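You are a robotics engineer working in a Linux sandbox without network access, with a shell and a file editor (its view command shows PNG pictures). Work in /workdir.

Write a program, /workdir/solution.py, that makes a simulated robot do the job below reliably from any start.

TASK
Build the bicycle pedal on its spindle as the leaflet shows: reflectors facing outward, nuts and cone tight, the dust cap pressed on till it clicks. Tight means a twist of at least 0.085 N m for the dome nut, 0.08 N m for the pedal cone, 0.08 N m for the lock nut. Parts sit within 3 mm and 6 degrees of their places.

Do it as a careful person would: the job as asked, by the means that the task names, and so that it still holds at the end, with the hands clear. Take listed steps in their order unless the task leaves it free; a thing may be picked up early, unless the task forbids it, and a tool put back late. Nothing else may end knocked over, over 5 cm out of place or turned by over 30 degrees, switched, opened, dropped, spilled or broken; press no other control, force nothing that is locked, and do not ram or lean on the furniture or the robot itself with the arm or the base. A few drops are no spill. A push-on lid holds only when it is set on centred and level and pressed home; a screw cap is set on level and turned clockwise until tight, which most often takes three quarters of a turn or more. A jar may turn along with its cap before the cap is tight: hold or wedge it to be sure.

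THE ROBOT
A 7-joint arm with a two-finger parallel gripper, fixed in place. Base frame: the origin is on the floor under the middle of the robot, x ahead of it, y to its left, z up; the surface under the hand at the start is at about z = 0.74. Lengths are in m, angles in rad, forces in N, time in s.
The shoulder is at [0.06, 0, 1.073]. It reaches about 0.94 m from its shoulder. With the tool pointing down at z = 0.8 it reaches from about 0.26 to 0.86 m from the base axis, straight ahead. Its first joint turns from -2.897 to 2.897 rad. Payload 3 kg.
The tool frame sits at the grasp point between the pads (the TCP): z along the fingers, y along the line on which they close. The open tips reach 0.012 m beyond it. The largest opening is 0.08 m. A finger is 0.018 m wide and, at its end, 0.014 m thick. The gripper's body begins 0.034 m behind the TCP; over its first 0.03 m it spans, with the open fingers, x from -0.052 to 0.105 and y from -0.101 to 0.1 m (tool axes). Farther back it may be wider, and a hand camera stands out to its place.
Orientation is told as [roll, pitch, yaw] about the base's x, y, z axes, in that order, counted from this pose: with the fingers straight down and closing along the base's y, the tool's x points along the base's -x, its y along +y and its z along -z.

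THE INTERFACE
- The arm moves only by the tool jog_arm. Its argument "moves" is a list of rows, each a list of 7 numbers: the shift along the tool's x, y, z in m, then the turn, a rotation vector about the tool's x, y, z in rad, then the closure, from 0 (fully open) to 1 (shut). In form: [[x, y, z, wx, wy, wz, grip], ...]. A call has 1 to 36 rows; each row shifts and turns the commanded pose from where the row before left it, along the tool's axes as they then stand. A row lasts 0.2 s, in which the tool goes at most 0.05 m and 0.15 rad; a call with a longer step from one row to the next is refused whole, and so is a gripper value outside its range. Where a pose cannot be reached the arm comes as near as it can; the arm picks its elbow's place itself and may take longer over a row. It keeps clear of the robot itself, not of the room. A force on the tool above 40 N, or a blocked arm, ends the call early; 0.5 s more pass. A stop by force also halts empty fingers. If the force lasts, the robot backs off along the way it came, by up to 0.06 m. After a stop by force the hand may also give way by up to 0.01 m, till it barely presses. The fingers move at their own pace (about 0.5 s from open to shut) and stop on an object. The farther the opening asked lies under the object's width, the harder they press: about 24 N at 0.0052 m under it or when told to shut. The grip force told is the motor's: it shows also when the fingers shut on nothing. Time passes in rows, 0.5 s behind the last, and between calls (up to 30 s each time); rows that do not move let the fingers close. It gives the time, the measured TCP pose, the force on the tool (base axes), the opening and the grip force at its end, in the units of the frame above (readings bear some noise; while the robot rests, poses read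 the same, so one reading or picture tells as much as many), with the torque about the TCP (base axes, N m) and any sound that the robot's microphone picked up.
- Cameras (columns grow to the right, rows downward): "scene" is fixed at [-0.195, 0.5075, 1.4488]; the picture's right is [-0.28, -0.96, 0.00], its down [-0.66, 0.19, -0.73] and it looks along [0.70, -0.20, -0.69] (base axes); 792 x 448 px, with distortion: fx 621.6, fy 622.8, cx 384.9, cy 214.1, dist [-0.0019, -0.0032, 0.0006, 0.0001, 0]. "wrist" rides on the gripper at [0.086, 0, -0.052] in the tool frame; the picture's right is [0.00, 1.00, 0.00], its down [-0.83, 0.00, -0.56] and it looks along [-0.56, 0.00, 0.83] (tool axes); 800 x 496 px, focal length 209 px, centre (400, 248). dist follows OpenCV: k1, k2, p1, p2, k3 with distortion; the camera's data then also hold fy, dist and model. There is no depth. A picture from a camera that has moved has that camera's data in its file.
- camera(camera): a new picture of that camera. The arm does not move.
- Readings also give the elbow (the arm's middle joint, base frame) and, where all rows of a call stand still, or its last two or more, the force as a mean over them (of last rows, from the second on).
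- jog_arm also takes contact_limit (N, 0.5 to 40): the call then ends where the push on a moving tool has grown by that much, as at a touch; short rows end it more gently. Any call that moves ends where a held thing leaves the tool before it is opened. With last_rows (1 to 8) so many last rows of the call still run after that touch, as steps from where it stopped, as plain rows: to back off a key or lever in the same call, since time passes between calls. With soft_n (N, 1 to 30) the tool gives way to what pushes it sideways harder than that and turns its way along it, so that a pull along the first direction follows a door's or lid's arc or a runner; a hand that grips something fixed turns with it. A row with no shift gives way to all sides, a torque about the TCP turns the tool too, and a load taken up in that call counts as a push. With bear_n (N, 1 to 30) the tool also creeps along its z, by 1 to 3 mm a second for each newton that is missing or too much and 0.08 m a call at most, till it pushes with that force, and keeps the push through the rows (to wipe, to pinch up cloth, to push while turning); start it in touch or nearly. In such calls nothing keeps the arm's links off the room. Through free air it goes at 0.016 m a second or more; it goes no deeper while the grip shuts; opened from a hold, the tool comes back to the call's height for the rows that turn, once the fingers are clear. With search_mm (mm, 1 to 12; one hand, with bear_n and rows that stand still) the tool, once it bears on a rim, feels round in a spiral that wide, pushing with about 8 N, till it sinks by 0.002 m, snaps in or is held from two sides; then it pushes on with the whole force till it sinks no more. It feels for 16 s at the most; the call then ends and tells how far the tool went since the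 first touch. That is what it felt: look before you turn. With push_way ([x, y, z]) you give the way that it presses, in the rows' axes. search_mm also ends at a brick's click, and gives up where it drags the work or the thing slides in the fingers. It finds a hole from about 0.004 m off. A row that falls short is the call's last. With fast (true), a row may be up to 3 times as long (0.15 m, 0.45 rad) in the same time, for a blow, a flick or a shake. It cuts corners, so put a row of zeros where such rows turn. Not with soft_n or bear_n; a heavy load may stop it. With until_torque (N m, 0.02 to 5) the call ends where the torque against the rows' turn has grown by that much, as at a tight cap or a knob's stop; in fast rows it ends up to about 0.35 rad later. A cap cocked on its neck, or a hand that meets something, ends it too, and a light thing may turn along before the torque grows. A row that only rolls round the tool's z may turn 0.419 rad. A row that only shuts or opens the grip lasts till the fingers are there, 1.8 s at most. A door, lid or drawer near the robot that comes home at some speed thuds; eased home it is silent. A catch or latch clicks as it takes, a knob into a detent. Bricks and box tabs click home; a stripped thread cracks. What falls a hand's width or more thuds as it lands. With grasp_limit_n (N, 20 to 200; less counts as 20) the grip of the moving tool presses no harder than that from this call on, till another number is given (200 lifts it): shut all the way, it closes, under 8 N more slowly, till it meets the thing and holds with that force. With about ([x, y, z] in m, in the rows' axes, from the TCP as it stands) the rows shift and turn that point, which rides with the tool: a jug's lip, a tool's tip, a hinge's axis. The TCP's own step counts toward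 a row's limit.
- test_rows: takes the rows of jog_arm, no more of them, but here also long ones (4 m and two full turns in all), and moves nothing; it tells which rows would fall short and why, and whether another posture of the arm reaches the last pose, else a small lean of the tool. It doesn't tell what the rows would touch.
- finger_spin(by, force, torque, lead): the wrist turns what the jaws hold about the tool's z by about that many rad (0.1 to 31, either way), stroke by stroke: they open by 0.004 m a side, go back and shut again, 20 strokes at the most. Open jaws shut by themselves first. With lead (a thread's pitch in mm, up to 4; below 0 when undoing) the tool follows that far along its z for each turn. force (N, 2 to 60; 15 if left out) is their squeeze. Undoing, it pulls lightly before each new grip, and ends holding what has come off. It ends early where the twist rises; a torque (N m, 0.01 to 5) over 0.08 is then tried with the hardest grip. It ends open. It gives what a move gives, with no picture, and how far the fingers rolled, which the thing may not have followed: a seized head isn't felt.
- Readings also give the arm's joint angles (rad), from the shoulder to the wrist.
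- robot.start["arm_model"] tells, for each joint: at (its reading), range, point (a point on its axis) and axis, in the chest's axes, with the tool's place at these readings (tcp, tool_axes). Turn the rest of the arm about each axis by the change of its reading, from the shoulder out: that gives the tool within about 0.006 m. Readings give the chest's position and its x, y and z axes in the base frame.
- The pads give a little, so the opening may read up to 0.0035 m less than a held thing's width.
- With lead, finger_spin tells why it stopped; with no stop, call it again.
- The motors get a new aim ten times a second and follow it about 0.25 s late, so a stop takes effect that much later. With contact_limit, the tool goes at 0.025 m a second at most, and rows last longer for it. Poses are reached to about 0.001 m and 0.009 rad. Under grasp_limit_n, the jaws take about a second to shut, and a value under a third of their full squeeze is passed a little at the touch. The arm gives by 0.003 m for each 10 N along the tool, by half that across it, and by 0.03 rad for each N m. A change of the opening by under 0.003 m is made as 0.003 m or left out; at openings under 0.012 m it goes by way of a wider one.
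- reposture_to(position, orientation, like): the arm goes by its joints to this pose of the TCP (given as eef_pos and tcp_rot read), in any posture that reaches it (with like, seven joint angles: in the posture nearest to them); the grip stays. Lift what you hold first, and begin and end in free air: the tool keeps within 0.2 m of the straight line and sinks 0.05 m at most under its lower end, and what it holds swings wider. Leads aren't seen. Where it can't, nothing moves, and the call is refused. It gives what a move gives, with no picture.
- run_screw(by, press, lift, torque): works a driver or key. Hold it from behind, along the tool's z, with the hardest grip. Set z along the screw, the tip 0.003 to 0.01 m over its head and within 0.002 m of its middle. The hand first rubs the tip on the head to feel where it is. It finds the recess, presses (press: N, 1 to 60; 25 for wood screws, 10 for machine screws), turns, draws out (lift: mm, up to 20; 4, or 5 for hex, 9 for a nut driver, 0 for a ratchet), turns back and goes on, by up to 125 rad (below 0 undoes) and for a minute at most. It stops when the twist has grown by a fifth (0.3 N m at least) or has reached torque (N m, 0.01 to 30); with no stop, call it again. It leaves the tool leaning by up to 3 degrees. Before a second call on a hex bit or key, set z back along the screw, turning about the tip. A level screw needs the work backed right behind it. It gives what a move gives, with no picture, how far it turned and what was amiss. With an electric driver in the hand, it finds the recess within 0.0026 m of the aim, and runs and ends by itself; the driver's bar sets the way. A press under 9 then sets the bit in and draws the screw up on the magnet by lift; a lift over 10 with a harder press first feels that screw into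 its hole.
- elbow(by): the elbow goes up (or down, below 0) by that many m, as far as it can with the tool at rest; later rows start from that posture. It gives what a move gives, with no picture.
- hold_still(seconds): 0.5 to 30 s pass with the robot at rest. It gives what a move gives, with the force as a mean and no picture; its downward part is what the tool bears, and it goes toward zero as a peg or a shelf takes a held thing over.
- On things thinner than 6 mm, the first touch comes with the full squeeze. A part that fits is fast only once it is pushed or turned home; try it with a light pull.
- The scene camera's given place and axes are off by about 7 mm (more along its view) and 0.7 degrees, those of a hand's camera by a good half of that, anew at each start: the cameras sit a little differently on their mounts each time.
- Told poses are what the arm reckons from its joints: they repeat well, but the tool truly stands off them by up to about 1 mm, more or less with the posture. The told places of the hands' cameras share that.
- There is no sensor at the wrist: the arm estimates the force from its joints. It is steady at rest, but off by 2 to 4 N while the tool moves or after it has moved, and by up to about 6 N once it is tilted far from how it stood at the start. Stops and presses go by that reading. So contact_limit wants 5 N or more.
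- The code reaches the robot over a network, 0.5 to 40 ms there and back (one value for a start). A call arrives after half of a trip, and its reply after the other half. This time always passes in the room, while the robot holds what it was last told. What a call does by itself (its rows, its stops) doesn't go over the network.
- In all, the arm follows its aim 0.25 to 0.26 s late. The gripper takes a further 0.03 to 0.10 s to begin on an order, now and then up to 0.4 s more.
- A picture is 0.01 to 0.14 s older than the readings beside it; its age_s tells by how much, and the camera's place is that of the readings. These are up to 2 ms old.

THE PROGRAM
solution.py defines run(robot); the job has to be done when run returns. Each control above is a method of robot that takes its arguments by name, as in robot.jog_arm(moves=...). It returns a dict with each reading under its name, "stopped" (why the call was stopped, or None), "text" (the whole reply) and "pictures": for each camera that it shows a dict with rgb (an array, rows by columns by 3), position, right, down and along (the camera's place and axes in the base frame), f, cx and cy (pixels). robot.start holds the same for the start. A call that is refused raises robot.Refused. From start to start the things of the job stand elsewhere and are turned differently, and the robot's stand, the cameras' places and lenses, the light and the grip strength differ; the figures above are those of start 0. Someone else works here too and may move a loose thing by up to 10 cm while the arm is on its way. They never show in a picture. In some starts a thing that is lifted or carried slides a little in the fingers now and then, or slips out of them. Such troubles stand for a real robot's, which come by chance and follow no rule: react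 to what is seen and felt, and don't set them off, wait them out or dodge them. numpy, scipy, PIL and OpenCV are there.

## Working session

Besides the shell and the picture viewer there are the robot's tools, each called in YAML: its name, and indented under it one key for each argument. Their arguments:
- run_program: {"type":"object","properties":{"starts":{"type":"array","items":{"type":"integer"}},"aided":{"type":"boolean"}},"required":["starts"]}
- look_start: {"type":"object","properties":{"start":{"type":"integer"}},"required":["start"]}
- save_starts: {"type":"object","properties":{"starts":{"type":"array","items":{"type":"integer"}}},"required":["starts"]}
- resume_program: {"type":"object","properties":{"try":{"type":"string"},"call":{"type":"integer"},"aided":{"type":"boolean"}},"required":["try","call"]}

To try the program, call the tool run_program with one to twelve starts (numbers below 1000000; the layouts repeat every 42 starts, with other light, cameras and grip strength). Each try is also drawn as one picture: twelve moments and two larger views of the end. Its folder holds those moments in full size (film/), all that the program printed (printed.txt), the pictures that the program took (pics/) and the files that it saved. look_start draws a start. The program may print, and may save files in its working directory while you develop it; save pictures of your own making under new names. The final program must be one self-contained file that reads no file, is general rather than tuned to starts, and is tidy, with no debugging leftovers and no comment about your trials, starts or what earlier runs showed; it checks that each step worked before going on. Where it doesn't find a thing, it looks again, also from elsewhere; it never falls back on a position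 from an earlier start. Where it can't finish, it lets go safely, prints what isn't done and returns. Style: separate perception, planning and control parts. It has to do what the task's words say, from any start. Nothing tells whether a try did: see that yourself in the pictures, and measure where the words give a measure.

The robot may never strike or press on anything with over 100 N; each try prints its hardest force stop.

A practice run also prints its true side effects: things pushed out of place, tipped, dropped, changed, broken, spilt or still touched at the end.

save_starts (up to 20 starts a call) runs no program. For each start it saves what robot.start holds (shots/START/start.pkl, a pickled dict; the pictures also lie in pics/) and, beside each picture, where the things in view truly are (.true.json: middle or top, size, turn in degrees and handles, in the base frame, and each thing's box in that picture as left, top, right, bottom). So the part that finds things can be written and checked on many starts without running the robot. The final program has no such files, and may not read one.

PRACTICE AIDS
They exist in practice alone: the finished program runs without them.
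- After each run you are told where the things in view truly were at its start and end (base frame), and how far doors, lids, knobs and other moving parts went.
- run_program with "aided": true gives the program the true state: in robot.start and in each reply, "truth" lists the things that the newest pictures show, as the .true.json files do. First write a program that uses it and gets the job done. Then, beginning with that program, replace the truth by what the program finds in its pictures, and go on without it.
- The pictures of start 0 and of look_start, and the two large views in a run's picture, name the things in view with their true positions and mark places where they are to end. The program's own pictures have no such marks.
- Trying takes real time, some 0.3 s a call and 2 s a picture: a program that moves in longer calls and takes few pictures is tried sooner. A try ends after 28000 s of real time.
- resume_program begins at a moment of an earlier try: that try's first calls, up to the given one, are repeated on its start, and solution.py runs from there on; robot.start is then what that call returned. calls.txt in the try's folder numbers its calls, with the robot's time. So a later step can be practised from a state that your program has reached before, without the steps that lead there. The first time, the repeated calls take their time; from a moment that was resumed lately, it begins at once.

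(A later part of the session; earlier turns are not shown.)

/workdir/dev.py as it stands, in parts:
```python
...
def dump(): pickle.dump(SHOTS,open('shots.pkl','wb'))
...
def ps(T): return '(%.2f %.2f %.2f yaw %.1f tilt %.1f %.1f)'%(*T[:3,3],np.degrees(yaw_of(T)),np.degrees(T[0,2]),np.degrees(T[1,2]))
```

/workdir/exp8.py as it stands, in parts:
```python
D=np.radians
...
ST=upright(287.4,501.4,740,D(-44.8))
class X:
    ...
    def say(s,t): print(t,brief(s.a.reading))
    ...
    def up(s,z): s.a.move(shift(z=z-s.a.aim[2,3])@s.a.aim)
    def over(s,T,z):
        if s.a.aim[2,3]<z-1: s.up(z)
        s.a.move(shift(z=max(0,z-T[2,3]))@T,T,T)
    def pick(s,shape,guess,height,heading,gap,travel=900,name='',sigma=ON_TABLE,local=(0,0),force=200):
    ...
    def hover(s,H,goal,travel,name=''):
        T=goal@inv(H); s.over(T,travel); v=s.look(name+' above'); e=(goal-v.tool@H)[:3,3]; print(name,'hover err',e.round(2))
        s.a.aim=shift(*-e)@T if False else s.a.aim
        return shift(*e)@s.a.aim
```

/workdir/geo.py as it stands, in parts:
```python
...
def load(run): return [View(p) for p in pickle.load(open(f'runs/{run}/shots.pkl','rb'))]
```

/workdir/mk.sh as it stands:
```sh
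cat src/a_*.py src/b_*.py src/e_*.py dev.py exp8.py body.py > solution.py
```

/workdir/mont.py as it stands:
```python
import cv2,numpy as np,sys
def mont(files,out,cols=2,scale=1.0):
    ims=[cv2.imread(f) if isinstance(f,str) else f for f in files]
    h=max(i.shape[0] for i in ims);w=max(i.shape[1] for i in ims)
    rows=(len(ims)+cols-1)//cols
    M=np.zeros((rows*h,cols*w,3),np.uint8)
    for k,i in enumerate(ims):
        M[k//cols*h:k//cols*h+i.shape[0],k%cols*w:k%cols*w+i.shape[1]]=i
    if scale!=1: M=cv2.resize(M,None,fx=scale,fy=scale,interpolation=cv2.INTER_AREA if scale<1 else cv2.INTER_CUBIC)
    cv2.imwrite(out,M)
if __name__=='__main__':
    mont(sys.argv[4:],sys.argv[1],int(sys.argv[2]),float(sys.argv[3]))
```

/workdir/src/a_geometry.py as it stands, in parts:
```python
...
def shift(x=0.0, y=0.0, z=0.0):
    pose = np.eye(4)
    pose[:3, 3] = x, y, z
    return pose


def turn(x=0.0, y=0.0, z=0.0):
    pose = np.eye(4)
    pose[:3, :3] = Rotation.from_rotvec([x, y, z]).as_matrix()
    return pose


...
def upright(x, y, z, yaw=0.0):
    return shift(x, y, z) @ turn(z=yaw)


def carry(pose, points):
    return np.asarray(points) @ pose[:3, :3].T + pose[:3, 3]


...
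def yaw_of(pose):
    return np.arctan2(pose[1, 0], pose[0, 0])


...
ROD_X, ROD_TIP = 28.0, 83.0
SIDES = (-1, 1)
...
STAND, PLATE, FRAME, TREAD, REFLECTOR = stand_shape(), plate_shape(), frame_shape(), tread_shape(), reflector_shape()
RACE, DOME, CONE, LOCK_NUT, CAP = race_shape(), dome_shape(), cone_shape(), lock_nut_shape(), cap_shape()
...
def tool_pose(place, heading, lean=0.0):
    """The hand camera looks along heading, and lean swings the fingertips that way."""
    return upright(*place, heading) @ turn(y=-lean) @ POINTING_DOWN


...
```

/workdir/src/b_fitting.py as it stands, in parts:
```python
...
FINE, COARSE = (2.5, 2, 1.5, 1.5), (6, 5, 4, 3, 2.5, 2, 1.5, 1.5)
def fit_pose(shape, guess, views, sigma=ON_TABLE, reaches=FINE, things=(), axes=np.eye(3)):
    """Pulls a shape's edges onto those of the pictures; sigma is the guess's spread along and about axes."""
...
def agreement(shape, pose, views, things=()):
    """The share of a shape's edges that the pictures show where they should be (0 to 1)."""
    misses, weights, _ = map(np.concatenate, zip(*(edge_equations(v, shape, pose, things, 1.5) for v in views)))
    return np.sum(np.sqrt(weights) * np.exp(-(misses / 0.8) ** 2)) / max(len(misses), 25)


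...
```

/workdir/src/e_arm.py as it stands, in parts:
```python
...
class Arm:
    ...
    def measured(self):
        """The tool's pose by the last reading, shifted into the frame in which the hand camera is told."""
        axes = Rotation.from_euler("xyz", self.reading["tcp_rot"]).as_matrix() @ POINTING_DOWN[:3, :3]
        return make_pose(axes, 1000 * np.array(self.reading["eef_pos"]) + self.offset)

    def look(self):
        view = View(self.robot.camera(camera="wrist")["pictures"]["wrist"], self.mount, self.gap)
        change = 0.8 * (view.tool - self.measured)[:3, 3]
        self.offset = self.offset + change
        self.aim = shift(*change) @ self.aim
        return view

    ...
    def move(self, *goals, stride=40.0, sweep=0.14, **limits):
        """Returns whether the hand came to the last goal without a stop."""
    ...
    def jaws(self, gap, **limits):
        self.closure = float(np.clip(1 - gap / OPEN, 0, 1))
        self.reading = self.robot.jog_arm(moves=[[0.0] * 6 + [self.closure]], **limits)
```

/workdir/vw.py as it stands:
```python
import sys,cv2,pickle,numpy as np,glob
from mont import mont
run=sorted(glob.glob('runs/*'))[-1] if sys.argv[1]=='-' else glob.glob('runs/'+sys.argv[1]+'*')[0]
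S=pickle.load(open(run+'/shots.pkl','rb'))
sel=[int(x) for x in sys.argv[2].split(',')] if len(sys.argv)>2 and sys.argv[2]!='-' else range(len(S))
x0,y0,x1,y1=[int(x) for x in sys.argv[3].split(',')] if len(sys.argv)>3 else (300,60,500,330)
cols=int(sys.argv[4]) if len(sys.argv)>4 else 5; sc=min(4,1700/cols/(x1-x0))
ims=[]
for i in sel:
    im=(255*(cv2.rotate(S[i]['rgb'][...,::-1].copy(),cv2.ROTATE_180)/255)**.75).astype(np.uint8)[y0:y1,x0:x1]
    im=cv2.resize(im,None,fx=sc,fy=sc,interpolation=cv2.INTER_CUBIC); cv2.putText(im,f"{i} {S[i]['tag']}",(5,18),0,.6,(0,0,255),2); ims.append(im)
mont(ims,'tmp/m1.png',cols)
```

View /workdir/start0/pics/000_scene.png

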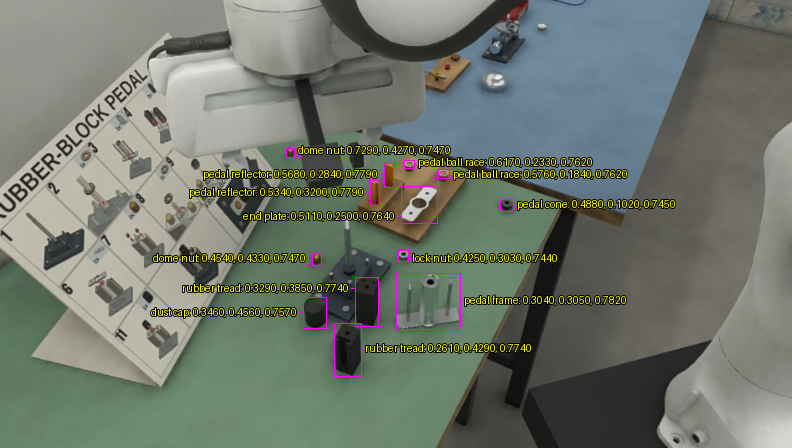

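```bash
cd /workdir; ls runs/011_start8 runs/011_start8/film; cat runs/011_start8/calls.txt | tail -30; tail -50 runs/011_start8/log.txt | cut -c1-260; python3 -c "
import json
d=json.load(open('shots/8/pics/000_scene.true.json'))
print(json.dumps(d)[:3500])"
```

```text
runs/011_start8:
calls.txt
film
film.png
log.txt
pics
printed.txt
shots.pkl
solution.py

runs/011_start8/film:
00_0s.png
01_9s.png
02_19s.png
03_24s.png
04_30s.png
05_41s.png
06_47s.png
07_62s.png
08_68s.png
09_74s.png
10_88s.png
11_90s.png
43 54.6 s jog_arm
44 55.7 s jog_arm
45 55.7 s camera
46 56.8 s jog_arm
47 61.9 s jog_arm
48 62.0 s camera
49 62.7 s jog_arm
50 66.7 s jog_arm
51 66.7 s camera
52 67.6 s jog_arm
53 68.3 s jog_arm
54 68.3 s camera
55 69.6 s jog_arm
56 70.3 s jog_arm
57 74.0 s jog_arm
58 74.0 s camera
59 75.5 s jog_arm
60 75.5 s camera
61 76.5 s jog_arm
62 77.7 s jog_arm
63 77.7 s camera
64 79.1 s jog_arm
65 82.4 s jog_arm
66 82.4 s camera
67 83.1 s jog_arm
68 88.2 s jog_arm
69 88.2 s camera
70 89.1 s jog_arm
71 90.0 s jog_arm
72 90.1 s camera
23 jog_arm {'moves': 1, 'grasp_limit_n': 200} t30 [215.4 366.9 820. ] [0.002, -0.004, 1.442] F[-1.7, 1.6, -0.4] M[-0.14, -0.14, 0.16] g23.8/29 
24 jog_arm {'moves': 3} t31 [214.9 366.4 844.2] [0.002, -0.002, 1.443] F[-1.6, -0.8, -2.9] M[0.17, -0.09, -0.03] g23.8/29 
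25 camera wrist shot 6
26 jog_arm {'moves': 4} t32 [215.4 366.3 974.9] [0.002, -0.002, 1.443] F[-0.8, -0.3, -0.8] M[0.08, 0.09, -0.05] g23.8/29 
27 jog_arm {'moves': 9} t34 [287.3 501.5 966.1] [0.004, 0.002, 2.349] F[-1.5, 0.4, -0.7] M[-0.03, -0.05, 0.19] g23.8/29 
28 camera wrist shot 7
29 jog_arm {'moves': 1} t35 [287.9 502.1 964.6] [0.004, 0.002, 2.349] F[-2.5, 0.8, -1.8] M[-0.03, -0.17, 0.17] g23.8/29 
30 jog_arm {'moves': 27, 'contact_limit': 6} t41 [287.5 502.2 862.9] [0.005, 0.002, 2.349] F[-2.5, -0.6, 0.2] M[0.04, -0.15, 0.11] g23.8/29 {'stopped in row 27': "touch"}
31 jog_arm {'moves': 1} t42 [287.5 502.2 862.9] [0.004, 0.002, 2.349] F[-1.2, -0.2, -0.4] M[0.04, 0.02, 0.1] g39.8/0 
32 jog_arm {'moves': 2} t43 [287.4 502.  904.9] [0.004, 0.0, 2.349] F[-2.5, 2.0, -0.6] M[-0.01, -0.16, 0.04] g39.8/0 
33 jog_arm {'moves': 3} t44 [270.1 518.9 905.1] [0.002, 0.0, 2.356] F[-2.0, 0.9, -2.3] M[0.1, -0.25, 0.03] g39.8/0 
34 camera wrist shot 8
35 jog_arm {'moves': 14} t47 [305.5 519.1 905. ] [0.005, -0.002, 0.784] F[-1.0, -0.4, 0.2] M[0.08, 0.04, -0.03] g39.8/0 
36 camera wrist shot 9
37 jog_arm {'moves': 1} t48 [305.4 519.2 905.2] [0.005, -0.002, 0.784] F[-1.1, -0.2, 0.3] M[0.1, 0.0, 0.01] g39.8/0 
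38 jog_arm {'moves': 1} t49 [305.  519.2 920.4] [0.003, -0.002, 0.784] F[-1.7, -0.4, -0.2] M[0.21, 0.04, -0.16] g39.8/0 
39 jog_arm {'moves': 14} t52 [ 65.4 595.5 835.7] [0.002, -0.005, 2.058] F[-1.1, -0.1, 0.2] M[0.07, -0.06, 0.07] g39.8/0 
40 camera wrist shot 10
41 jog_arm {'moves': 5} t54 [ 76.7 573.5 809.7] [0.0, 0.0, 2.058] F[-2.8, 0.6, -1.2] M[0.0, -0.16, 0.04] g39.8/0 
42 camera wrist shot 11
43 jog_arm {'moves': 1, 'grasp_limit_n': 200} t55 [ 76.8 573.5 809.8] [0.0, 0.0, 2.058] F[-2.6, 0.5, -1.3] M[0.02, -0.18, 0.04] g22.6/29 
44 jog_arm {'moves': 3} t56 [ 76.3 573.1 835.3] [0.0, 0.002, 2.058] F[-1.9, 0.5, 0.4] M[0.02, -0.1, -0.07] g22.6/29 
45 camera wrist shot 12
46 jog_arm {'moves': 4} t57 [ 76.9 572.9 919.3] [0.0, 0.0, 2.058] F[-1.2, 0.1, 0.0] M[0.12, -0.06, -0.04] g0.0/22 {'stopped in row 3': 'the held thing left the tool; the commanded pose is now the measured one'}
47 jog_arm {'moves': 23} t62 [269.4 520.1 933.8] [-0.005, -0.002, -0.764] F[-1.6, 0.8, -0.3] M[-0.09, 0.05, 0.07] g0.0/22 
48 camera wrist shot 13
49 jog_arm {'moves': 1} t63 [269.4 520.1 934. ] [-0.004, -0.002, -0.763] F[-1.5, 0.8, -0.2] M[-0.07, 0.02, 0.07] g0.0/23 
50 jog_arm {'moves': 21, 'contact_limit': 6} t67 [268.8 520.6 874.7] [-0.005, -0.002, -0.764] F[-1.4, 1.0, -1.0] M[-0.1, 0.02, 0.15] g0.0/22 {'stopped in row 17': "touch"}
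51 camera wrist shot 14
52 jog_arm {'moves': 1} t68 [269.2 519.5 874.5] [-0.005, -0.002, -0.764] F[-1.9, 1.0, 0.0] M[-0.1, -0.05, 0.13] g36.0/0 
53 jog_arm {'moves': 1} t68 [269.  519.4 910.4] [-0.004, -0.002, -0.763] F[-1.0, 1.0, 1.0] M[0.07, -0.06, 0.0] g36.0/0 
54 camera wrist shot 15
55 jog_arm {'moves': 1} t70 [268.8 519.4 910.5] [-0.004, -0.002, -0.763] F[-0.6, 1.0, 0.9] M[0.08, 0.01, -0.01] g40.1/0 
56 jog_arm {'moves': 1} t70 [268.6 519.3 919.4] [-0.004, -0.002, -0.764] F[-0.5, 0.4, -1.2] M[0.14, 0.01, -0.1] g40.1/0 
57 jog_arm {'moves': 16} t74 [306.9 590.5 835.9] [0.0, 0.0, 0.785] F[-1.1, 0.6, 1.0] M[0.03, -0.07, 0.13] g40.1/0 
58 camera wrist shot 16
59 jog_arm {'moves': 5} t76 [289.8 573.  810. ] [0.0, 0.0, 0.785] F[-0.3, -1.1, -0.3] M[0.19, 0.0, 0.07] g40.1/0 
60 camera wrist shot 17
61 jog_arm {'moves': 1, 'grasp_limit_n': 200} t76 [289.9 573.  810. ] [0.0, 0.0, 0.785] F[-0.2, -1.3, -0.5] M[0.17, -0.04, 0.02] g22.6/30 
62 jog_arm {'moves': 3} t78 [289.5 573.7 834.8] [0.0, 0.0, 0.785] F[-0.8, 1.4, -1.3] M[-0.04, -0.13, -0.05] g22.6/29 
63 camera wrist shot 18
64 jog_arm {'moves': 4} t79 [289.8 573.8 965.1] [0.0, 0.002, 0.785] F[-1.4, 0.8, -1.4] M[0.04, -0.07, 0.04] g22.6/29 
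65 jog_arm {'moves': 14} t82 [307.9 480.9 934.5] [-0.005, 0.0, 2.355] F[0.0, 0.3, -0.8] M[0.08, 0.04, 0.03] g22.6/29 
66 camera wrist shot 19
67 jog_arm {'moves': 1} t83 [308.1 480.8 932.8] [-0.005, 0.0, 2.353] F[-1.7, -1.0, -2.6] M[0.22, -0.12, 0.04] g22.6/30 
68 jog_arm {'moves': 21, 'contact_limit': 6} t88 [309.  480.8 851.8] [-0.005, 0.0, 2.353] F[-0.6, -0.1, -0.1] M[0.14, 0.14, 0.23] g22.6/29 {'stopped in row 21': "touch"}
69 camera wrist shot 20
70 jog_arm {'moves': 1} t89 [309.  480.7 851.8] [-0.005, 0.0, 2.353] F[-0.4, 0.0, -0.4] M[0.12, 0.17, 0.2] g36.5/0 
71 jog_arm {'moves': 2} t90 [308.2 480.2 908.9] [-0.003, 0.0, 2.355] F[-0.3, 0.7, -1.9] M[0.0, 0.1, 0.05] g36.5/0 
72 camera wrist shot 21
{"time_s": 0.0, "things": [{"name": "pedal ball race", "centre": [0.473, 0.367, 0.762], "size": [0.019, 0.019, 0.005], "yaw": -53.0, "tilt": 0, "foot_top_z": [0.76, 0.765], "box": [471, 346, 484, 359]}, {"name": "pedal ball race", "centre": [0.519, 0.41, 0.762], "size": [0.019, 0.019, 0.005], "yaw": -53.0, "tilt": 0, "foot_top_z": [0.76, 0.765], "box": [512, 338, 525, 350]}, {"name": "pedal frame", "centre": [0.216, 0.366, 0.782], "size": [0.088, 0.031, 0.084], "yaw": 83.0, "tilt": 0, "foot_top_z": [0.74, 0.824], "box": [309, 245, 353, 310]}, {"name": "rubber tread", "centre": [0.078, 0.571, 0.774], "size": [0.027, 0.024, 0.068], "yaw": -62.0, "tilt": 0, "foot_top_z": [0.74, 0.808], "box": [321, 151, 338, 187]}, {"name": "pedal reflector", "centre": [0.448, 0.506, 0.779], "size": [0.006, 0.016, 0.059], "yaw": 127.0, "tilt": 0, "foot_top_z": [0.75, 0.809], "box": [494, 259, 508, 279]}, {"name": "rubber tread", "centre": [0.289, 0.572, 0.774], "size": [0.027, 0.024, 0.068], "yaw": -135.0, "tilt": 0, "foot_top_z": [0.74, 0.808], "box": [420, 191, 440, 229]}, {"name": "pedal reflector",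 "centre": [0.477, 0.466, 0.779], "size": [0.006, 0.016, 0.059], "yaw": -53.0, "tilt": 0, "foot_top_z": [0.75, 0.809], "box": [501, 285, 516, 305]}, {"name": "end plate", "centre": [0.416, 0.439, 0.764], "size": [0.088, 0.031, 0.004], "yaw": -53.0, "tilt": 0, "foot_top_z": [0.762, 0.766], "box": [451, 276, 477, 325]}, {"name": "dome nut", "centre": [0.154, 0.66, 0.747], "size": [0.014, 0.014, 0.015], "yaw": 131.0, "tilt": 0, "foot_top_z": [0.74, 0.755], "box": [384, 161, 392, 170]}, {"name": "dome nut", "centre": [0.46, 0.289, 0.747], "size": [0.014, 0.014, 0.015], "yaw": 20.0, "tilt": 0, "foot_top_z": [0.74, 0.755], "box": [440, 392, 450, 404]}, {"name": "pedal cone", "centre": [0.313, 0.287, 0.745], "size": [0.02, 0.02, 0.01], "yaw": -141.0, "tilt": 0, "foot_top_z": [0.74, 0.75], "box": [350, 344, 364, 359]}, {"name": "lock nut", "centre": [0.374, 0.361, 0.744], "size": [0.016, 0.014, 0.008], "yaw": 143.0, "tilt": 0, "foot_top_z": [0.74, 0.748], "box": [411, 327, 421, 338]}, {"name": "dust cap", "centre": [0.175, 0.601, 0.757], "size": [0.03, 0.03, 0.035], "yaw": -64.0, "tilt": 0, "foot_top_z": [0.74, 0.775], "box": [374, 173, 390, 196]}, {"name": "pedal parts board", "centre": [0.458, 0.433, 0.753], "size": [0.184, 0.124, 0.026], "yaw": -53.0, "tilt": 0, "foot_top_z": [0.74, 0.766], "box": [435, 265, 542, 381]}, {"name": "pedal leaflet", "centre": [0.531, 0.661, 0.873], "size": [0.42, 0.193, 0.265], "yaw": -40.0, "tilt": 0, "foot_top_z": [0.74, 1.005], "box": [473, 39, 763, 361]}]}
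```

```bash
cd /workdir; cat > body.py <<'EOF'
def run(robot):
    x=X(robot); a=x.a
    try:
        def see(hs,z=165,back=25,name='seen'):
            V=[]
            for h in hs:
                x.over(tool_pose(ST[:3,3]+[0,0,z],D(h))@shift(x=-back),905); V.append(x.look(name))
            return V
        V=see((135,45))
        F=fit_pose(FRAME,ST@shift(z=39),V,[2,2,1,.02,.02,.1],COARSE,[(STAND,ST),(TREAD,ST@shift(28,0,42))]); print('frame in stand',ps(inv(ST)@F),agreement(FRAME,F,V))
        g=upright(76.15,572.9,740,D(-61.9)); side=-1
        H=x.pick(TREAD,g,70,yaw_of(g)+pi,40,920,'tread')
        rod=carry(F,[28*side,0,ROD_TIP+3]); T=x.hover(H,upright(*rod,yaw_of(F)+(pi if side<0 else 0)),965,'tread')
        a.move(shift(z=-1)@T); a.move(shift(z=-85)@T,stride=4,contact_limit=6); x.say('tread on'); x.look('tread on'); a.jaws(36); x.up(910); x.look('after')
        V=see((-45,45,135),150,10)
        TR={}
        for side in SIDES:
            g=ST@shift(28*side,0,42)@turn(z=pi*(side<0))
            TR[side]=fit_pose(TREAD,g,V,[2,2,1,.02,.02,.2],COARSE,[(STAND,ST),(FRAME,F)]); print('tread',side,ps(inv(ST)@TR[side]),agreement(TREAD,TR[side],V))
        for side,g in((1,upright(475.0,469.6,750,D(-52.5))@shift(1.4)),(-1,upright(448.7,504.7,750,D(126))@shift(1.4))):
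            H=x.pick(REFLECTOR,g,59,yaw_of(g)+pi,30,920,'refl',sigma=[3,3,.5,.02,.02,.1])
            goal=TR[side]@shift(9.7,0,68+3)
            T=x.hover(H,goal,960,'refl')
            a.move(shift(z=-1)@T); x.look('near'); a.move(shift(z=-48)@T,stride=3,contact_limit=5); x.say('refl in'); print('depth',T[2,3]-a.measured[2,3]-3); x.look('refl in')
            break
    finally: dump()
EOF
sh mk.sh
```

```text
(no output)
```

resume_program:
  try: "011_start8"
  call: 71

```text
start 8: the program ran to its end; ended at 142 s after 46 calls; force stops 0; side effects: pedal lens1 is still touched; picture: runs/012_start8/film.png
truly, at the start (base frame, m): pedal ball race middle [0.473, 0.367, 0.762], turned -53.0 degrees; pedal ball race middle [0.519, 0.41, 0.762], turned -53.0 degrees; pedal frame middle [0.216, 0.366, 0.782], turned 83.0 degrees; rubber tread middle [0.078, 0.571, 0.774], turned -62.0 degrees; pedal reflector middle [0.448, 0.506, 0.779], turned 127.0 degrees; rubber tread middle [0.289, 0.572, 0.774], turned -135.0 degrees; pedal reflector middle [0.477, 0.466, 0.779], turned -53.0 degrees; end plate middle [0.416, 0.439, 0.764], turned -53.0 degrees; dome nut middle [0.154, 0.66, 0.747], turned 131.0 degrees; dome nut middle [0.46, 0.289, 0.747], turned 20.0 degrees; pedal cone middle [0.313, 0.287, 0.745], turned -141.0 degrees; lock nut middle [0.374, 0.361, 0.744], turned 143.0 degrees; dust cap middle [0.175, 0.601, 0.757], turned -64.0 degrees; pedal parts board middle [0.458, 0.433, 0.753], turned -53.0 degrees; pedal leaflet middle [0.531, 0.661, 0.873], turned -40.0 degrees
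truly, at the end (base frame, m): pedal ball race middle [0.519, 0.41, 0.762], turned -53.0 degrees; pedal frame middle [0.289, 0.5, 0.821], turned 136.0 degrees; rubber tread middle [0.268, 0.522, 0.816], turned 137.0 degrees; pedal reflector middle [0.448, 0.506, 0.779], turned 127.0 degrees; rubber tread middle [0.31, 0.479, 0.816], turned -46.0 degrees; pedal reflector middle [0.317, 0.472, 0.834], turned -46.0 degrees; end plate middle [0.416, 0.439, 0.764], turned -53.0 degrees; dome nut middle [0.46, 0.289, 0.747], turned 20.0 degrees; pedal cone middle [0.313, 0.287, 0.745], turned -141.0 degrees; lock nut middle [0.374, 0.361, 0.744], turned 143.0 degrees; pedal parts board middle [0.458, 0.433, 0.753], turned -53.0 degrees; pedal leaflet middle [0.531, 0.661, 0.873], turned -40.0 degrees; snap ring middle [0.05, 0.795, 0.762], turned -45.0 degrees; hub ball race middle [0.004, 0.753, 0.762], turned -45.0 degrees
frame in stand (0.74 -0.14 38.40 yaw 0.9 tilt 0.2 0.2) 0.5417433770502099
tread (76.44 574.82 740.03 yaw -60.6 tilt 0.0 -0.0) agree 0.83 off [-0.4   0.6   0.85]
tread shut t102 [ 77.3 574.2 809.6] [-0.002, 0.001, 2.067] F[-2.2, 1.1, 0.4] M[-0.16, -0.03, 0.17] g22.6/29 
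 held change [-1.06  0.66 -0.01] [-0.6 -0.7 -1.2] agree 0.70
tread hover err [ 0.07 -1.3   0.48]
tread on t115 [266.8 521.4 851. ] [-0.012, -0.016, -0.754] F[-1.4, -0.7, -0.6] M[0.19, -0.07, 0.15] g22.6/29 
tread -1 (-28.08 0.27 41.71 yaw -177.5 tilt 0.3 -0.1) 0.6572542438721362
tread 1 (29.00 0.19 41.49 yaw -0.3 tilt 0.3 0.2) 0.6763559785761195
refl (475.29 468.21 749.68 yaw -51.9 tilt 0.4 -0.1) agree 0.67 off [0.14 0.75 0.31]
refl shut t133 [475.9 468.7 808.6] [-0.003, 0.002, 2.229] F[-1.0, 0.1, -0.3] M[-0.04, 0.02, 0.07] g15.1/29 
 held change [ 0.11  0.9  -0.  ] [-0.8 -0.3 -0.3] agree 0.80
refl hover err [-0.04  0.15  0.21]
refl in t142 [315.4 473.4 863.4] [-0.019, -0.003, 2.358] F[-0.4, 0.2, -0.9] M[0.1, 0.1, 0.09] g15.1/29 
depth 45.09802293116854
```

```bash
cd /workdir; python3 vw.py - - 290,20,510,330 5; tail -12 runs/012_start8/log.txt | cut -c1-200
```

```text
35 jog_arm {'moves': 5} t132 [475.9 468.7 808.5] [-0.003, 0.002, 2.229] F[-1.1, 0.2, -0.3] M[-0.06, 0.0, 0.09] g29.5/0 
36 camera wrist shot 12
37 jog_arm {'moves': 1, 'grasp_limit_n': 200} t133 [475.9 468.7 808.6] [-0.003, 0.002, 2.229] F[-1.0, 0.1, -0.3] M[-0.04, 0.02, 0.07] g15.1/29 
38 jog_arm {'moves': 3} t134 [476.2 469.1 833.8] [-0.003, 0.002, 2.229] F[-2.0, 0.1, -1.4] M[0.03, -0.01, -0.01] g15.1/29 
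39 camera wrist shot 13
40 jog_arm {'moves': 4} t135 [475.3 468.3 959.9] [-0.001, 0.002, 2.229] F[-1.9, 0.4, -1.8] M[0.04, -0.08, -0.04] g15.1/29 
41 jog_arm {'moves': 8} t137 [315.7 473.6 911. ] [-0.019, -0.003, 2.358] F[-0.8, -0.4, -1.2] M[0.15, -0.01, 0.1] g15.1/29 
42 camera wrist shot 14
43 jog_arm {'moves': 1} t138 [315.8 473.6 910. ] [-0.019, -0.003, 2.358] F[-0.9, -0.4, -0.1] M[0.14, -0.01, 0.1] g15.1/29 
44 camera wrist shot 15
45 jog_arm {'moves': 16, 'contact_limit': 5} t142 [315.4 473.4 863.4] [-0.019, -0.003, 2.358] F[-0.4, 0.2, -0.9] M[0.1, 0.1, 0.09] g15.1/29 
46 camera wrist shot 16
```

View /workdir/tmp/m1.png

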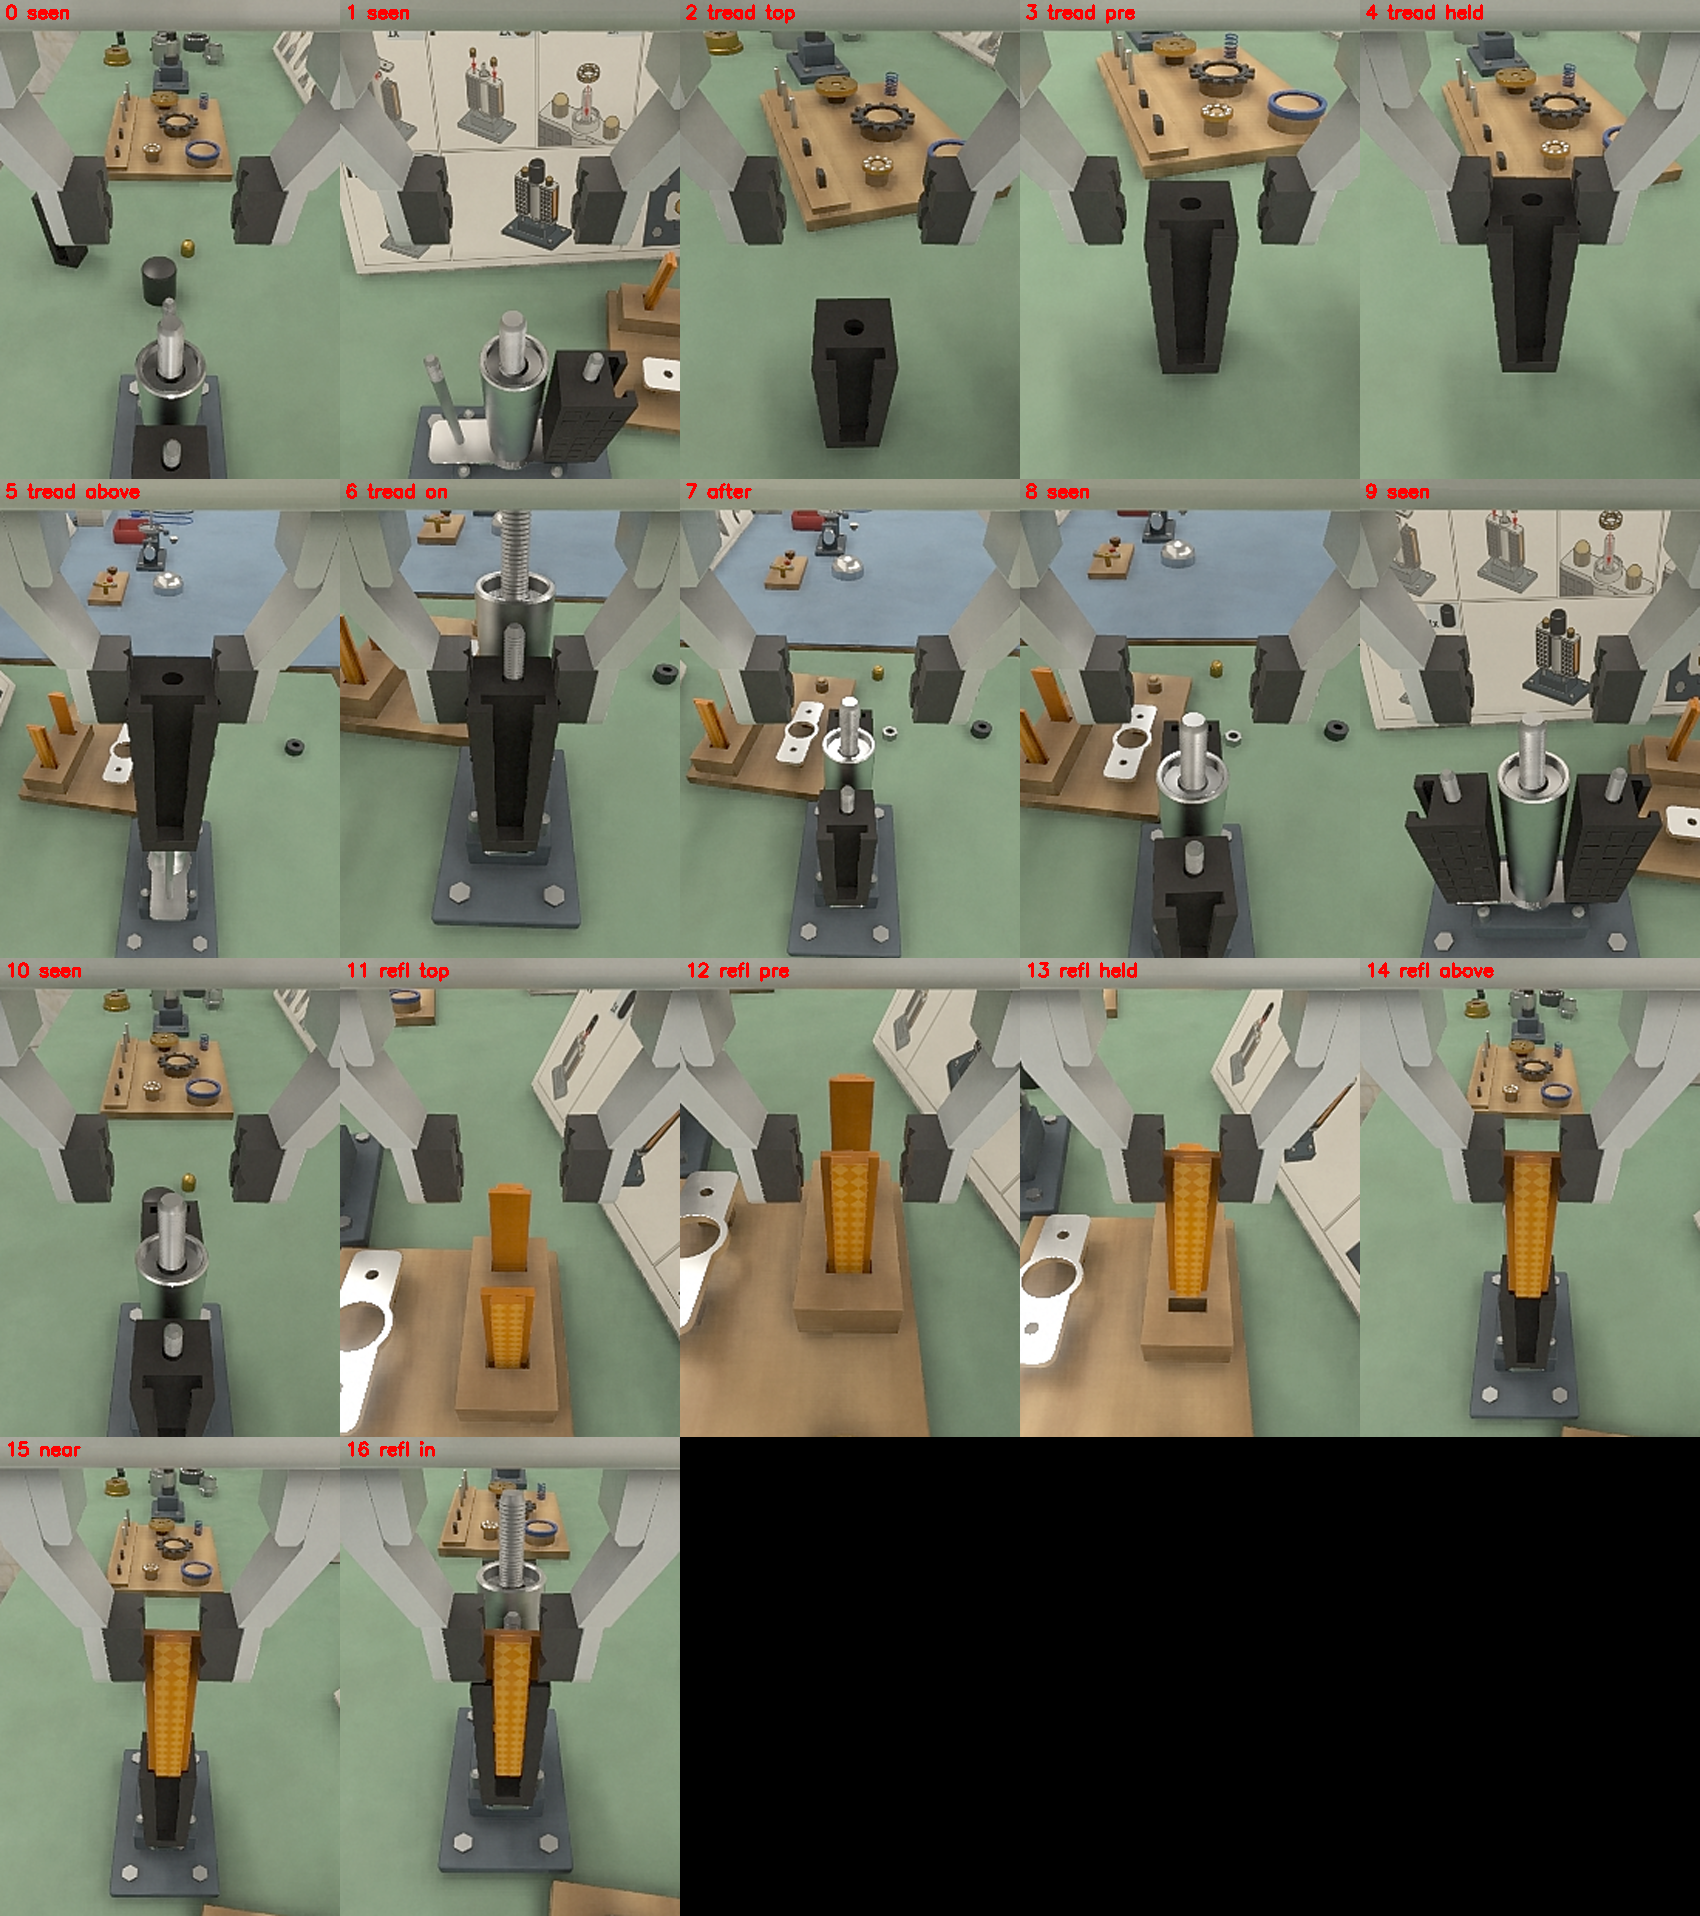

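```bash
cd /workdir; cat > body.py <<'EOF'
def run(robot):
    x=X(robot); a=x.a
    try:
        def see(hs,z=165,back=25,name='seen'):
            V=[]
            for h in hs:
                x.over(tool_pose(ST[:3,3]+[0,0,z],D(h))@shift(x=-back),905); V.append(x.look(name))
            return V
        x.look('start'); a.jaws(30); x.look('released')
        F=ST@upright(.74,-.14,38.4,D(.9))
        TR={-1:ST@upright(-28.08,.27,41.7,D(-177.5))@turn(y=0),1:ST@upright(29,.19,41.5,D(-.3))}
        for side,g in((-1,upright(448.7,504.7,750,D(126))@shift(1.4)),):
            H=x.pick(REFLECTOR,g,59,yaw_of(g)+pi,30,920,'refl',sigma=[3,3,.5,.02,.02,.1])
            goal=TR[side]@shift(9.7,0,68+3)
            T=x.hover(H,goal,960,'refl')
            a.move(shift(z=-1)@T); x.look('near'); a.move(shift(z=-48)@T,stride=3,contact_limit=5); x.say('refl in'); print('depth',T[2,3]-a.measured[2,3]-3); x.look('refl in')
            a.jaws(30)
        V=see((-45,45,135),150,10)
        TH=[(STAND,ST)]+[(TREAD,t) for t in TR.values()]
        F=fit_pose(FRAME,ST@shift(z=39),V,[2,2,1,.02,.02,.1],COARSE,TH); print('frame in stand',ps(inv(ST)@F),agreement(FRAME,F,V,TH))
        g=upright(416.1,440.5,762,D(-53.3))
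        H=x.pick(PLATE,g,8,yaw_of(g),44,920,'plate',sigma=[5,5,.5,.01,.01,.1])
        T=x.hover(H,F@shift(z=108),925,'plate')
        a.move(shift(z=-20)@T,shift(z=-20)@T); x.look('near'); a.move(shift(z=-40)@T,stride=2,contact_limit=6); x.say('plate on'); x.look('plate on'); a.jaws(44); x.up(905)
        V=see((45,135),150,10)
        P=fit_pose(PLATE,F@shift(z=71),V,[2,2,2,.03,.03,.1],COARSE,[(STAND,ST),(FRAME,F)]); print('plate in stand',ps(inv(ST)@P),agreement(PLATE,P,V))
        F=fit_pose(FRAME,F,V,[2,2,1,.02,.02,.1],FINE,TH+[(PLATE,P)]); print('frame in stand',ps(inv(ST)@F),agreement(FRAME,F,V,TH))
        H=x.pick(DOME,upright(460,290.2,740),13.5,D(100),30,900,'dome')
        rod=carry(F,[28,0,ROD_TIP+3])
        T=x.hover(H,upright(*rod,D(135+30-100)),920,'dome')
        a.move(shift(z=-1)@T); x.look('near'); a.move(shift(z=-14)@T,stride=1,contact_limit=5); x.say('dome on'); x.look('dome on'); print('foot',ps(inv(ST)@a.measured@H))
    finally: dump()
EOF
sh mk.sh
```

```text
(no output)
```

resume_program:
  try: "012_start8"
  call: 45

```text
start 8: the program ran to its end; ended at 128 s after 68 calls; force stops 0; side effects: none; picture: runs/013_start8/film.png
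truly, at the start (base frame, m): pedal ball race middle [0.473, 0.367, 0.762], turned -53.0 degrees; pedal ball race middle [0.519, 0.41, 0.762], turned -53.0 degrees; pedal frame middle [0.216, 0.366, 0.782], turned 83.0 degrees; rubber tread middle [0.078, 0.571, 0.774], turned -62.0 degrees; pedal reflector middle [0.448, 0.506, 0.779], turned 127.0 degrees; rubber tread middle [0.289, 0.572, 0.774], turned -135.0 degrees; pedal reflector middle [0.477, 0.466, 0.779], turned -53.0 degrees; end plate middle [0.416, 0.439, 0.764], turned -53.0 degrees; dome nut middle [0.154, 0.66, 0.747], turned 131.0 degrees; dome nut middle [0.46, 0.289, 0.747], turned 20.0 degrees; pedal cone middle [0.313, 0.287, 0.745], turned -141.0 degrees; lock nut middle [0.374, 0.361, 0.744], turned 143.0 degrees; dust cap middle [0.175, 0.601, 0.757], turned -64.0 degrees; pedal parts board middle [0.458, 0.433, 0.753], turned -53.0 degrees; pedal leaflet middle [0.531, 0.661, 0.873], turned -40.0 degrees
truly, at the end (base frame, m): pedal ball race middle [0.52, 0.41, 0.762], turned -53.0 degrees; pedal frame middle [0.289, 0.5, 0.821], turned 135.0 degrees; rubber tread middle [0.036, 0.549, 0.752], turned -62.0 degrees; pedal reflector middle [0.263, 0.526, 0.812], turned 136.0 degrees; rubber tread middle [0.289, 0.572, 0.774], turned -135.0 degrees; pedal reflector middle [0.478, 0.466, 0.779], turned -53.0 degrees; end plate middle [0.417, 0.439, 0.764], turned -53.0 degrees; dome nut middle [0.154, 0.66, 0.747], turned 131.0 degrees; dome nut middle [0.46, 0.289, 0.747], turned 20.0 degrees; pedal cone middle [0.313, 0.287, 0.745], turned -141.0 degrees; lock nut middle [0.374, 0.361, 0.744], turned 143.0 degrees; dust cap middle [0.175, 0.601, 0.757], turned -64.0 degrees;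 pedal parts board middle [0.459, 0.433, 0.753], turned -53.0 degrees; bell striker middle [0.781, 0.192, 0.759], turned 35.0 degrees; pedal leaflet middle [0.531, 0.661, 0.873], turned -40.0 degrees; bell dome middle [0.741, 0.076, 0.754], turned -45.0 degrees
refl (447.42 506.55 749.81 yaw 127.3 tilt -0.1 -0.3) agree 0.65 off [-0.35  0.47 -1.39]
refl shut t67 [446.9 505.1 807.5] [0.0, 0.005, -0.941] F[-1.6, 2.3, 0.1] M[-0.2, -0.02, 0.07] g15.4/29 
 held change [0.16 0.09 0.  ] [ 0.  -0.2  0.1] agree 0.79
refl hover err [-0.26  0.16  0.29]
refl in t76 [260.7 527.1 862.8] [-0.006, -0.002, -0.764] F[-1.2, 0.1, -0.3] M[0.15, -0.05, 0.07] g15.1/29 
depth 44.77400087673368
frame in stand (0.69 0.39 38.52 yaw -0.4 tilt 0.0 0.1) 0.7071378375655518
plate (416.24 440.54 762.16 yaw -53.2 tilt 0.1 0.0) agree 0.86 off [ -4.17  -0.27 123.54]
plate shut t97 [414.9 442.9 893.6] [0.002, 0.005, -0.993] F[-1.5, 0.9, 0.3] M[-0.04, -0.18, 0.16] g0.0/22 
 held change [ 0.56 -0.85  0.  ] [-0.  -0.5 -0.6] agree 0.32
plate hover err [  -1.93  -10.2  -124.23]
plate on t105 [287.3 502.6 978.3] [0.003, 0.014, -0.906] F[-0.9, 1.1, -1.0] M[-0.05, 0.12, 0.23] g0.0/23 
plate in stand (3.81 0.41 109.31 yaw 2.9 tilt -0.3 0.1) 0.428087057603676
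frame in stand (0.88 0.72 38.36 yaw -0.4 tilt 0.1 0.2) 0.7271161407022078
dome (460.00 290.20 740.00 yaw 0.0 tilt 0.0 0.0) agree 0.00 off [-504.92  244.34  149.21]
dome shut t117 [ 85.  702.6 913.5] [-0.011, 0.015, -1.285] F[-0.9, 0.2, -1.0] M[0.03, -0.01, 0.07] g0.0/23 
 held change [0.01 0.03 0.  ] [-0. -0. -0.] agree 0.07
dome hover err [ 186.89  172.62 -121.03]
dome on t128 [ 519.4  312.6 1016.1] [-0.021, 0.012, -2.604] F[-0.7, -0.3, -0.7] M[0.08, 0.06, 0.16] g0.0/23 
foot (169.05 -456.41 107.65 yaw -30.9 tilt 0.6 0.1)
```

```bash
cd /workdir; tail -3 runs/012_start8/calls.txt; sed -n 24,50p runs/013_start8/log.txt | cut -c1-420; python3 -c "
import pickle,numpy as np
S=pickle.load(open('runs/013_start8/shots.pkl','rb'))
for s in S: print(s['tag'], np.round(s['read']['eef_pos'],3), s['read']['tcp_rot'], s['read']['joint angles'], s['read'].get(\"joints allow a turn about the tool's z of\"))
print(pickle.load(open('shots/8/start.pkl','rb'))['arm_model'])"
```

```text
115 138.2 s camera
116 141.9 s jog_arm
117 141.9 s camera
24 jog_arm {'moves': 1} t80 [295.  493.5 904.3] [-0.003, 0.005, -0.78] F[-1.2, 1.0, -3.2] M[0.05, 0.1, -0.21] g30.2/0 
25 jog_arm {'moves': 14} t83 [294.4 507.4 890.3] [0.002, -0.003, 0.785] F[0.1, 0.3, -0.6] M[0.02, 0.07, 0.1] g30.2/0 
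26 camera wrist shot 9
27 jog_arm {'moves': 1} t84 [294.9 507.9 905.2] [0.002, -0.003, 0.785] F[0.6, 0.4, -1.3] M[-0.01, 0.13, -0.16] g30.2/0 
28 jog_arm {'moves': 14} t87 [280.5 507.5 889.9] [0.002, -0.002, 2.356] F[-1.2, 3.0, 0.3] M[-0.13, -0.05, 0.14] g30.2/0 
29 camera wrist shot 10
30 jog_arm {'moves': 1} t88 [280.4 507.5 890. ] [0.002, -0.002, 2.356] F[-1.2, 3.0, 0.1] M[-0.13, -0.04, 0.1] g44.2/0 
31 jog_arm {'moves': 1} t89 [280.4 507.6 919.4] [0.0, -0.002, 2.358] F[-1.8, -0.2, -1.4] M[0.1, -0.12, 0.0] g44.2/0 
32 jog_arm {'moves': 27} t94 [428.7 421.5 919.3] [0.004, 0.007, -0.995] F[-1.1, 1.6, 0.1] M[-0.07, -0.09, -0.01] g44.2/0 {'out of reach, approached as far as the arm can': 'row 22 (row 22: joint 7 at its end (1 is at the shoulder); short by 0.004 m and 0.07 rad)'}
33 camera wrist shot 11
34 jog_arm {'moves': 5} t96 [414.8 443.  893.6] [0.002, 0.005, -0.993] F[-1.5, 0.8, 0.3] M[-0.03, -0.19, 0.15] g44.2/0 
35 camera wrist shot 12
36 jog_arm {'moves': 1, 'grasp_limit_n': 200} t97 [414.9 442.9 893.6] [0.002, 0.005, -0.993] F[-1.5, 0.9, 0.3] M[-0.04, -0.18, 0.16] g0.0/22 
37 jog_arm {'moves': 3} t98 [414.4 442.8 918.7] [0.002, 0.005, -0.993] F[-0.9, 1.3, -0.7] M[-0.09, -0.02, -0.17] g0.0/23 
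38 camera wrist shot 13
39 jog_arm {'moves': 4} t99 [ 414.8  442.2 1048.9] [0.002, 0.005, -0.993] F[-1.7, -0.7, -0.7] M[0.08, -0.06, 0.06] g0.0/22 
40 jog_arm {'moves': 7} t101 [ 290.1  512.2 1142. ] [0.003, 0.014, -0.906] F[-1.2, -0.4, 0.1] M[0.11, 0.03, -0.02] g0.0/22 
41 camera wrist shot 14
42 jog_arm {'moves': 5} t103 [287.9 502.4 997.4] [0.003, 0.016, -0.906] F[-0.5, 1.3, -0.6] M[-0.09, 0.04, 0.01] g0.0/23 
43 camera wrist shot 15
44 jog_arm {'moves': 10, 'contact_limit': 6} t105 [287.3 502.6 978.3] [0.003, 0.014, -0.906] F[-0.9, 1.1, -1.0] M[-0.05, 0.12, 0.23] g0.0/23 
45 camera wrist shot 16
46 jog_arm {'moves': 1} t106 [287.3 502.6 978.3] [0.003, 0.016, -0.906] F[-1.0, 1.2, -1.1] M[-0.03, 0.06, 0.23] g43.9/0 
47 jog_arm {'moves': 2} t107 [ 287.6  502.7 1029.2] [0.003, 0.016, -0.906] F[-1.4, -0.1, -1.1] M[0.12, -0.11, -0.07] g43.9/0 
48 jog_arm {'moves': 14} t108 [ 288.8  504.2 1028.9] [0.004, 0.016, -0.679] F[-0.4, 0.1, -0.2] M[0.09, 0.1, -0.02] g43.9/0 {'out of reach, approached as far as the arm can': 'row 3 (row 3: joint 2, 7 at its end (1 is at the shoulder); short by 0.002 m and 0.14 rad)'}
49 camera wrist shot 17
50 jog_arm {'moves': 1} t109 [ 288.8  504.1 1044.2] [0.004, 0.014, -0.679] F[0.3, 1.2, -0.9] M[-0.14, 0.12, -0.1] g43.9/0 
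start [0.076 0.573 0.836] [0.0, 0.002, 2.058] [1.347, 0.454, 0.188, 2.131, -0.154, 0.571, -0.41] None
released [0.076 0.573 0.836] [0.0, 0.0, 2.058] [1.347, 0.454, 0.188, 2.129, -0.154, 0.571, -0.41] [2.967, -3.84]
refl top [0.463 0.486 0.833] [0.0, 0.005, -0.941] [1.178, 0.606, -0.314, 1.895, 0.29, 0.682, 1.632] [0.873, -5.934]
refl pre [0.447 0.505 0.808] [0.0, 0.005, -0.941] [1.194, 0.67, -0.288, 1.861, 0.302, 0.651, 1.663] [0.698, -6.109]
refl held [0.448 0.505 0.832] [0.0, 0.004, -0.941] [1.203, 0.621, -0.302, 1.869, 0.283, 0.691, 1.676] [0.698, -6.109]
refl above [0.26  0.527 0.91 ] [-0.006, -0.002, -0.764] [1.477, 0.283, -0.274, 2.159, 0.115, 0.719, 1.892] [0.175, -5.76]
near [0.261 0.527 0.909] [-0.006, -0.002, -0.764] [1.477, 0.284, -0.272, 2.159, 0.117, 0.717, 1.89] [0.175, -5.76]
refl in [0.261 0.527 0.863] [-0.006, -0.002, -0.764] [1.454, 0.379, -0.244, 2.164, 0.155, 0.62, 1.864] [0.698, -6.283]
seen [0.295 0.494 0.89 ] [-0.003, 0.005, -0.78] [1.403, 0.279, -0.276, 2.231, 0.134, 0.648, 1.81] [0.698, -6.283]
seen [0.294 0.507 0.89 ] [0.002, -0.003, 0.785] [1.23, 0.297, -0.093, 2.19, 0.047, 0.651, 0.319] [2.269, -4.712]
seen [0.28  0.507 0.89 ] [0.002, -0.002, 2.356] [1.058, 0.286, 0.103, 2.208, -0.045, 0.649, -1.166] [3.84, -3.142]
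plate top [0.429 0.422 0.919] [0.004, 0.007, -0.995] [-0.414, 1.632, 1.714, 2.063, -1.557, 1.717, -3.641] [5.76, 0.0]
plate pre [0.415 0.443 0.894] [0.002, 0.005, -0.993] [-0.368, 1.457, 1.576, 2.046, -1.466, 1.518, -3.615] [5.76, 0.0]
plate held [0.414 0.443 0.919] [0.002, 0.005, -0.993] [-0.37, 1.428, 1.618, 2.04, -1.421, 1.543, -3.618] [6.283, 0.0]
plate above [0.29  0.512 1.142] [0.003, 0.014, -0.906] [-0.073, 1.196, 1.944, 1.798, -1.103, 1.806, -3.52] [6.283, -0.175]
near [0.288 0.502 0.997] [0.003, 0.016, -0.906] [-0.162, 1.358, 1.761, 2.051, -1.293, 1.621, -3.459] [6.109, -0.175]
plate on [0.287 0.503 0.978] [0.003, 0.014, -0.906] [-0.164, 1.367, 1.724, 2.066, -1.318, 1.592, -3.454] [6.109, -0.175]
seen [0.289 0.504 1.029] [0.004, 0.016, -0.679] [-0.007, 1.723, 2.012, 1.991, -1.527, 2.019, -3.641] [5.76, 0.0]
seen [0.289 0.504 1.045] [0.004, 0.016, -0.679] [0.019, 1.723, 2.051, 1.97, -1.522, 2.056, -3.639] [5.76, 0.0]
dome top [0.092 0.678 0.939] [-0.011, 0.015, -1.285] [0.557, 1.438, 1.611, 1.583, -1.431, 1.592, -2.855] [5.411, -0.698]
dome pre [0.085 0.703 0.913] [-0.011, 0.015, -1.285] [0.641, 1.449, 1.555, 1.475, -1.442, 1.55, -2.885] [4.887, -0.698]
dome held [0.085 0.703 0.939] [-0.011, 0.015, -1.285] [0.644, 1.431, 1.592, 1.463, -1.428, 1.588, -2.889] [5.411, -0.698]
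dome above [0.556 0.563 1.152] [-0.021, 0.012, -2.604] [0.597, 1.114, 1.379, 0.386, -1.203, 1.902, -2.672] [4.712, -0.873]
near [0.518 0.312 1.029] [-0.023, 0.014, -2.602] [-0.737, 1.176, 1.747, 2.023, -1.136, 1.522, -2.363] [5.061, -1.222]
dome on [0.519 0.313 1.016] [-0.021, 0.012, -2.604] [-0.733, 1.182, 1.723, 2.032, -1.15, 1.504, -2.361] [5.061, -1.222]
{'at': [1.00269, -0.12427, 0.00192, 2.09789, -0.00017, 1.16902, 1.00391], 'range': [[-2.86234, 2.86234], [-1.72788, 1.72788], [-2.86234, 2.86234], [0.10472, 3.03687], [-2.86234, 2.86234], [-0.57596, 3.12414], [-3.64774, 2.07694]], 'point': [[0.06, 0.0, 0.0], [0.06, 0.0, 0.0], [0.0389, -0.033, 0.3136], [0.0829, 0.0361, 0.3238], [0.2897, 0.3615, 0.2491], [0.2897, 0.3615, 0.2491], [0.3369, 0.4357, 0.142]], 'axis': [[0.0, 0.0, 1.0], [-0.8429, 0.538, 0.0], [-0.0666, -0.1044, 0.9923], [-0.8439, 0.5365, -0.0002], [0.4936, 0.7763, -0.392], [-0.844, 0.5364, -0.0003], [-0.0003, -0.0011, -1.0]], 'slides': [False, False, False, False, False, False, False], 'tcp': [0.3369, 0.4355, 0.042], 'tool_axes': [[-1.0, -0.0007, 0.0003], [-0.0007, 1.0, -0.0011], [-0.0003, -0.0011, -1.0]]}
```

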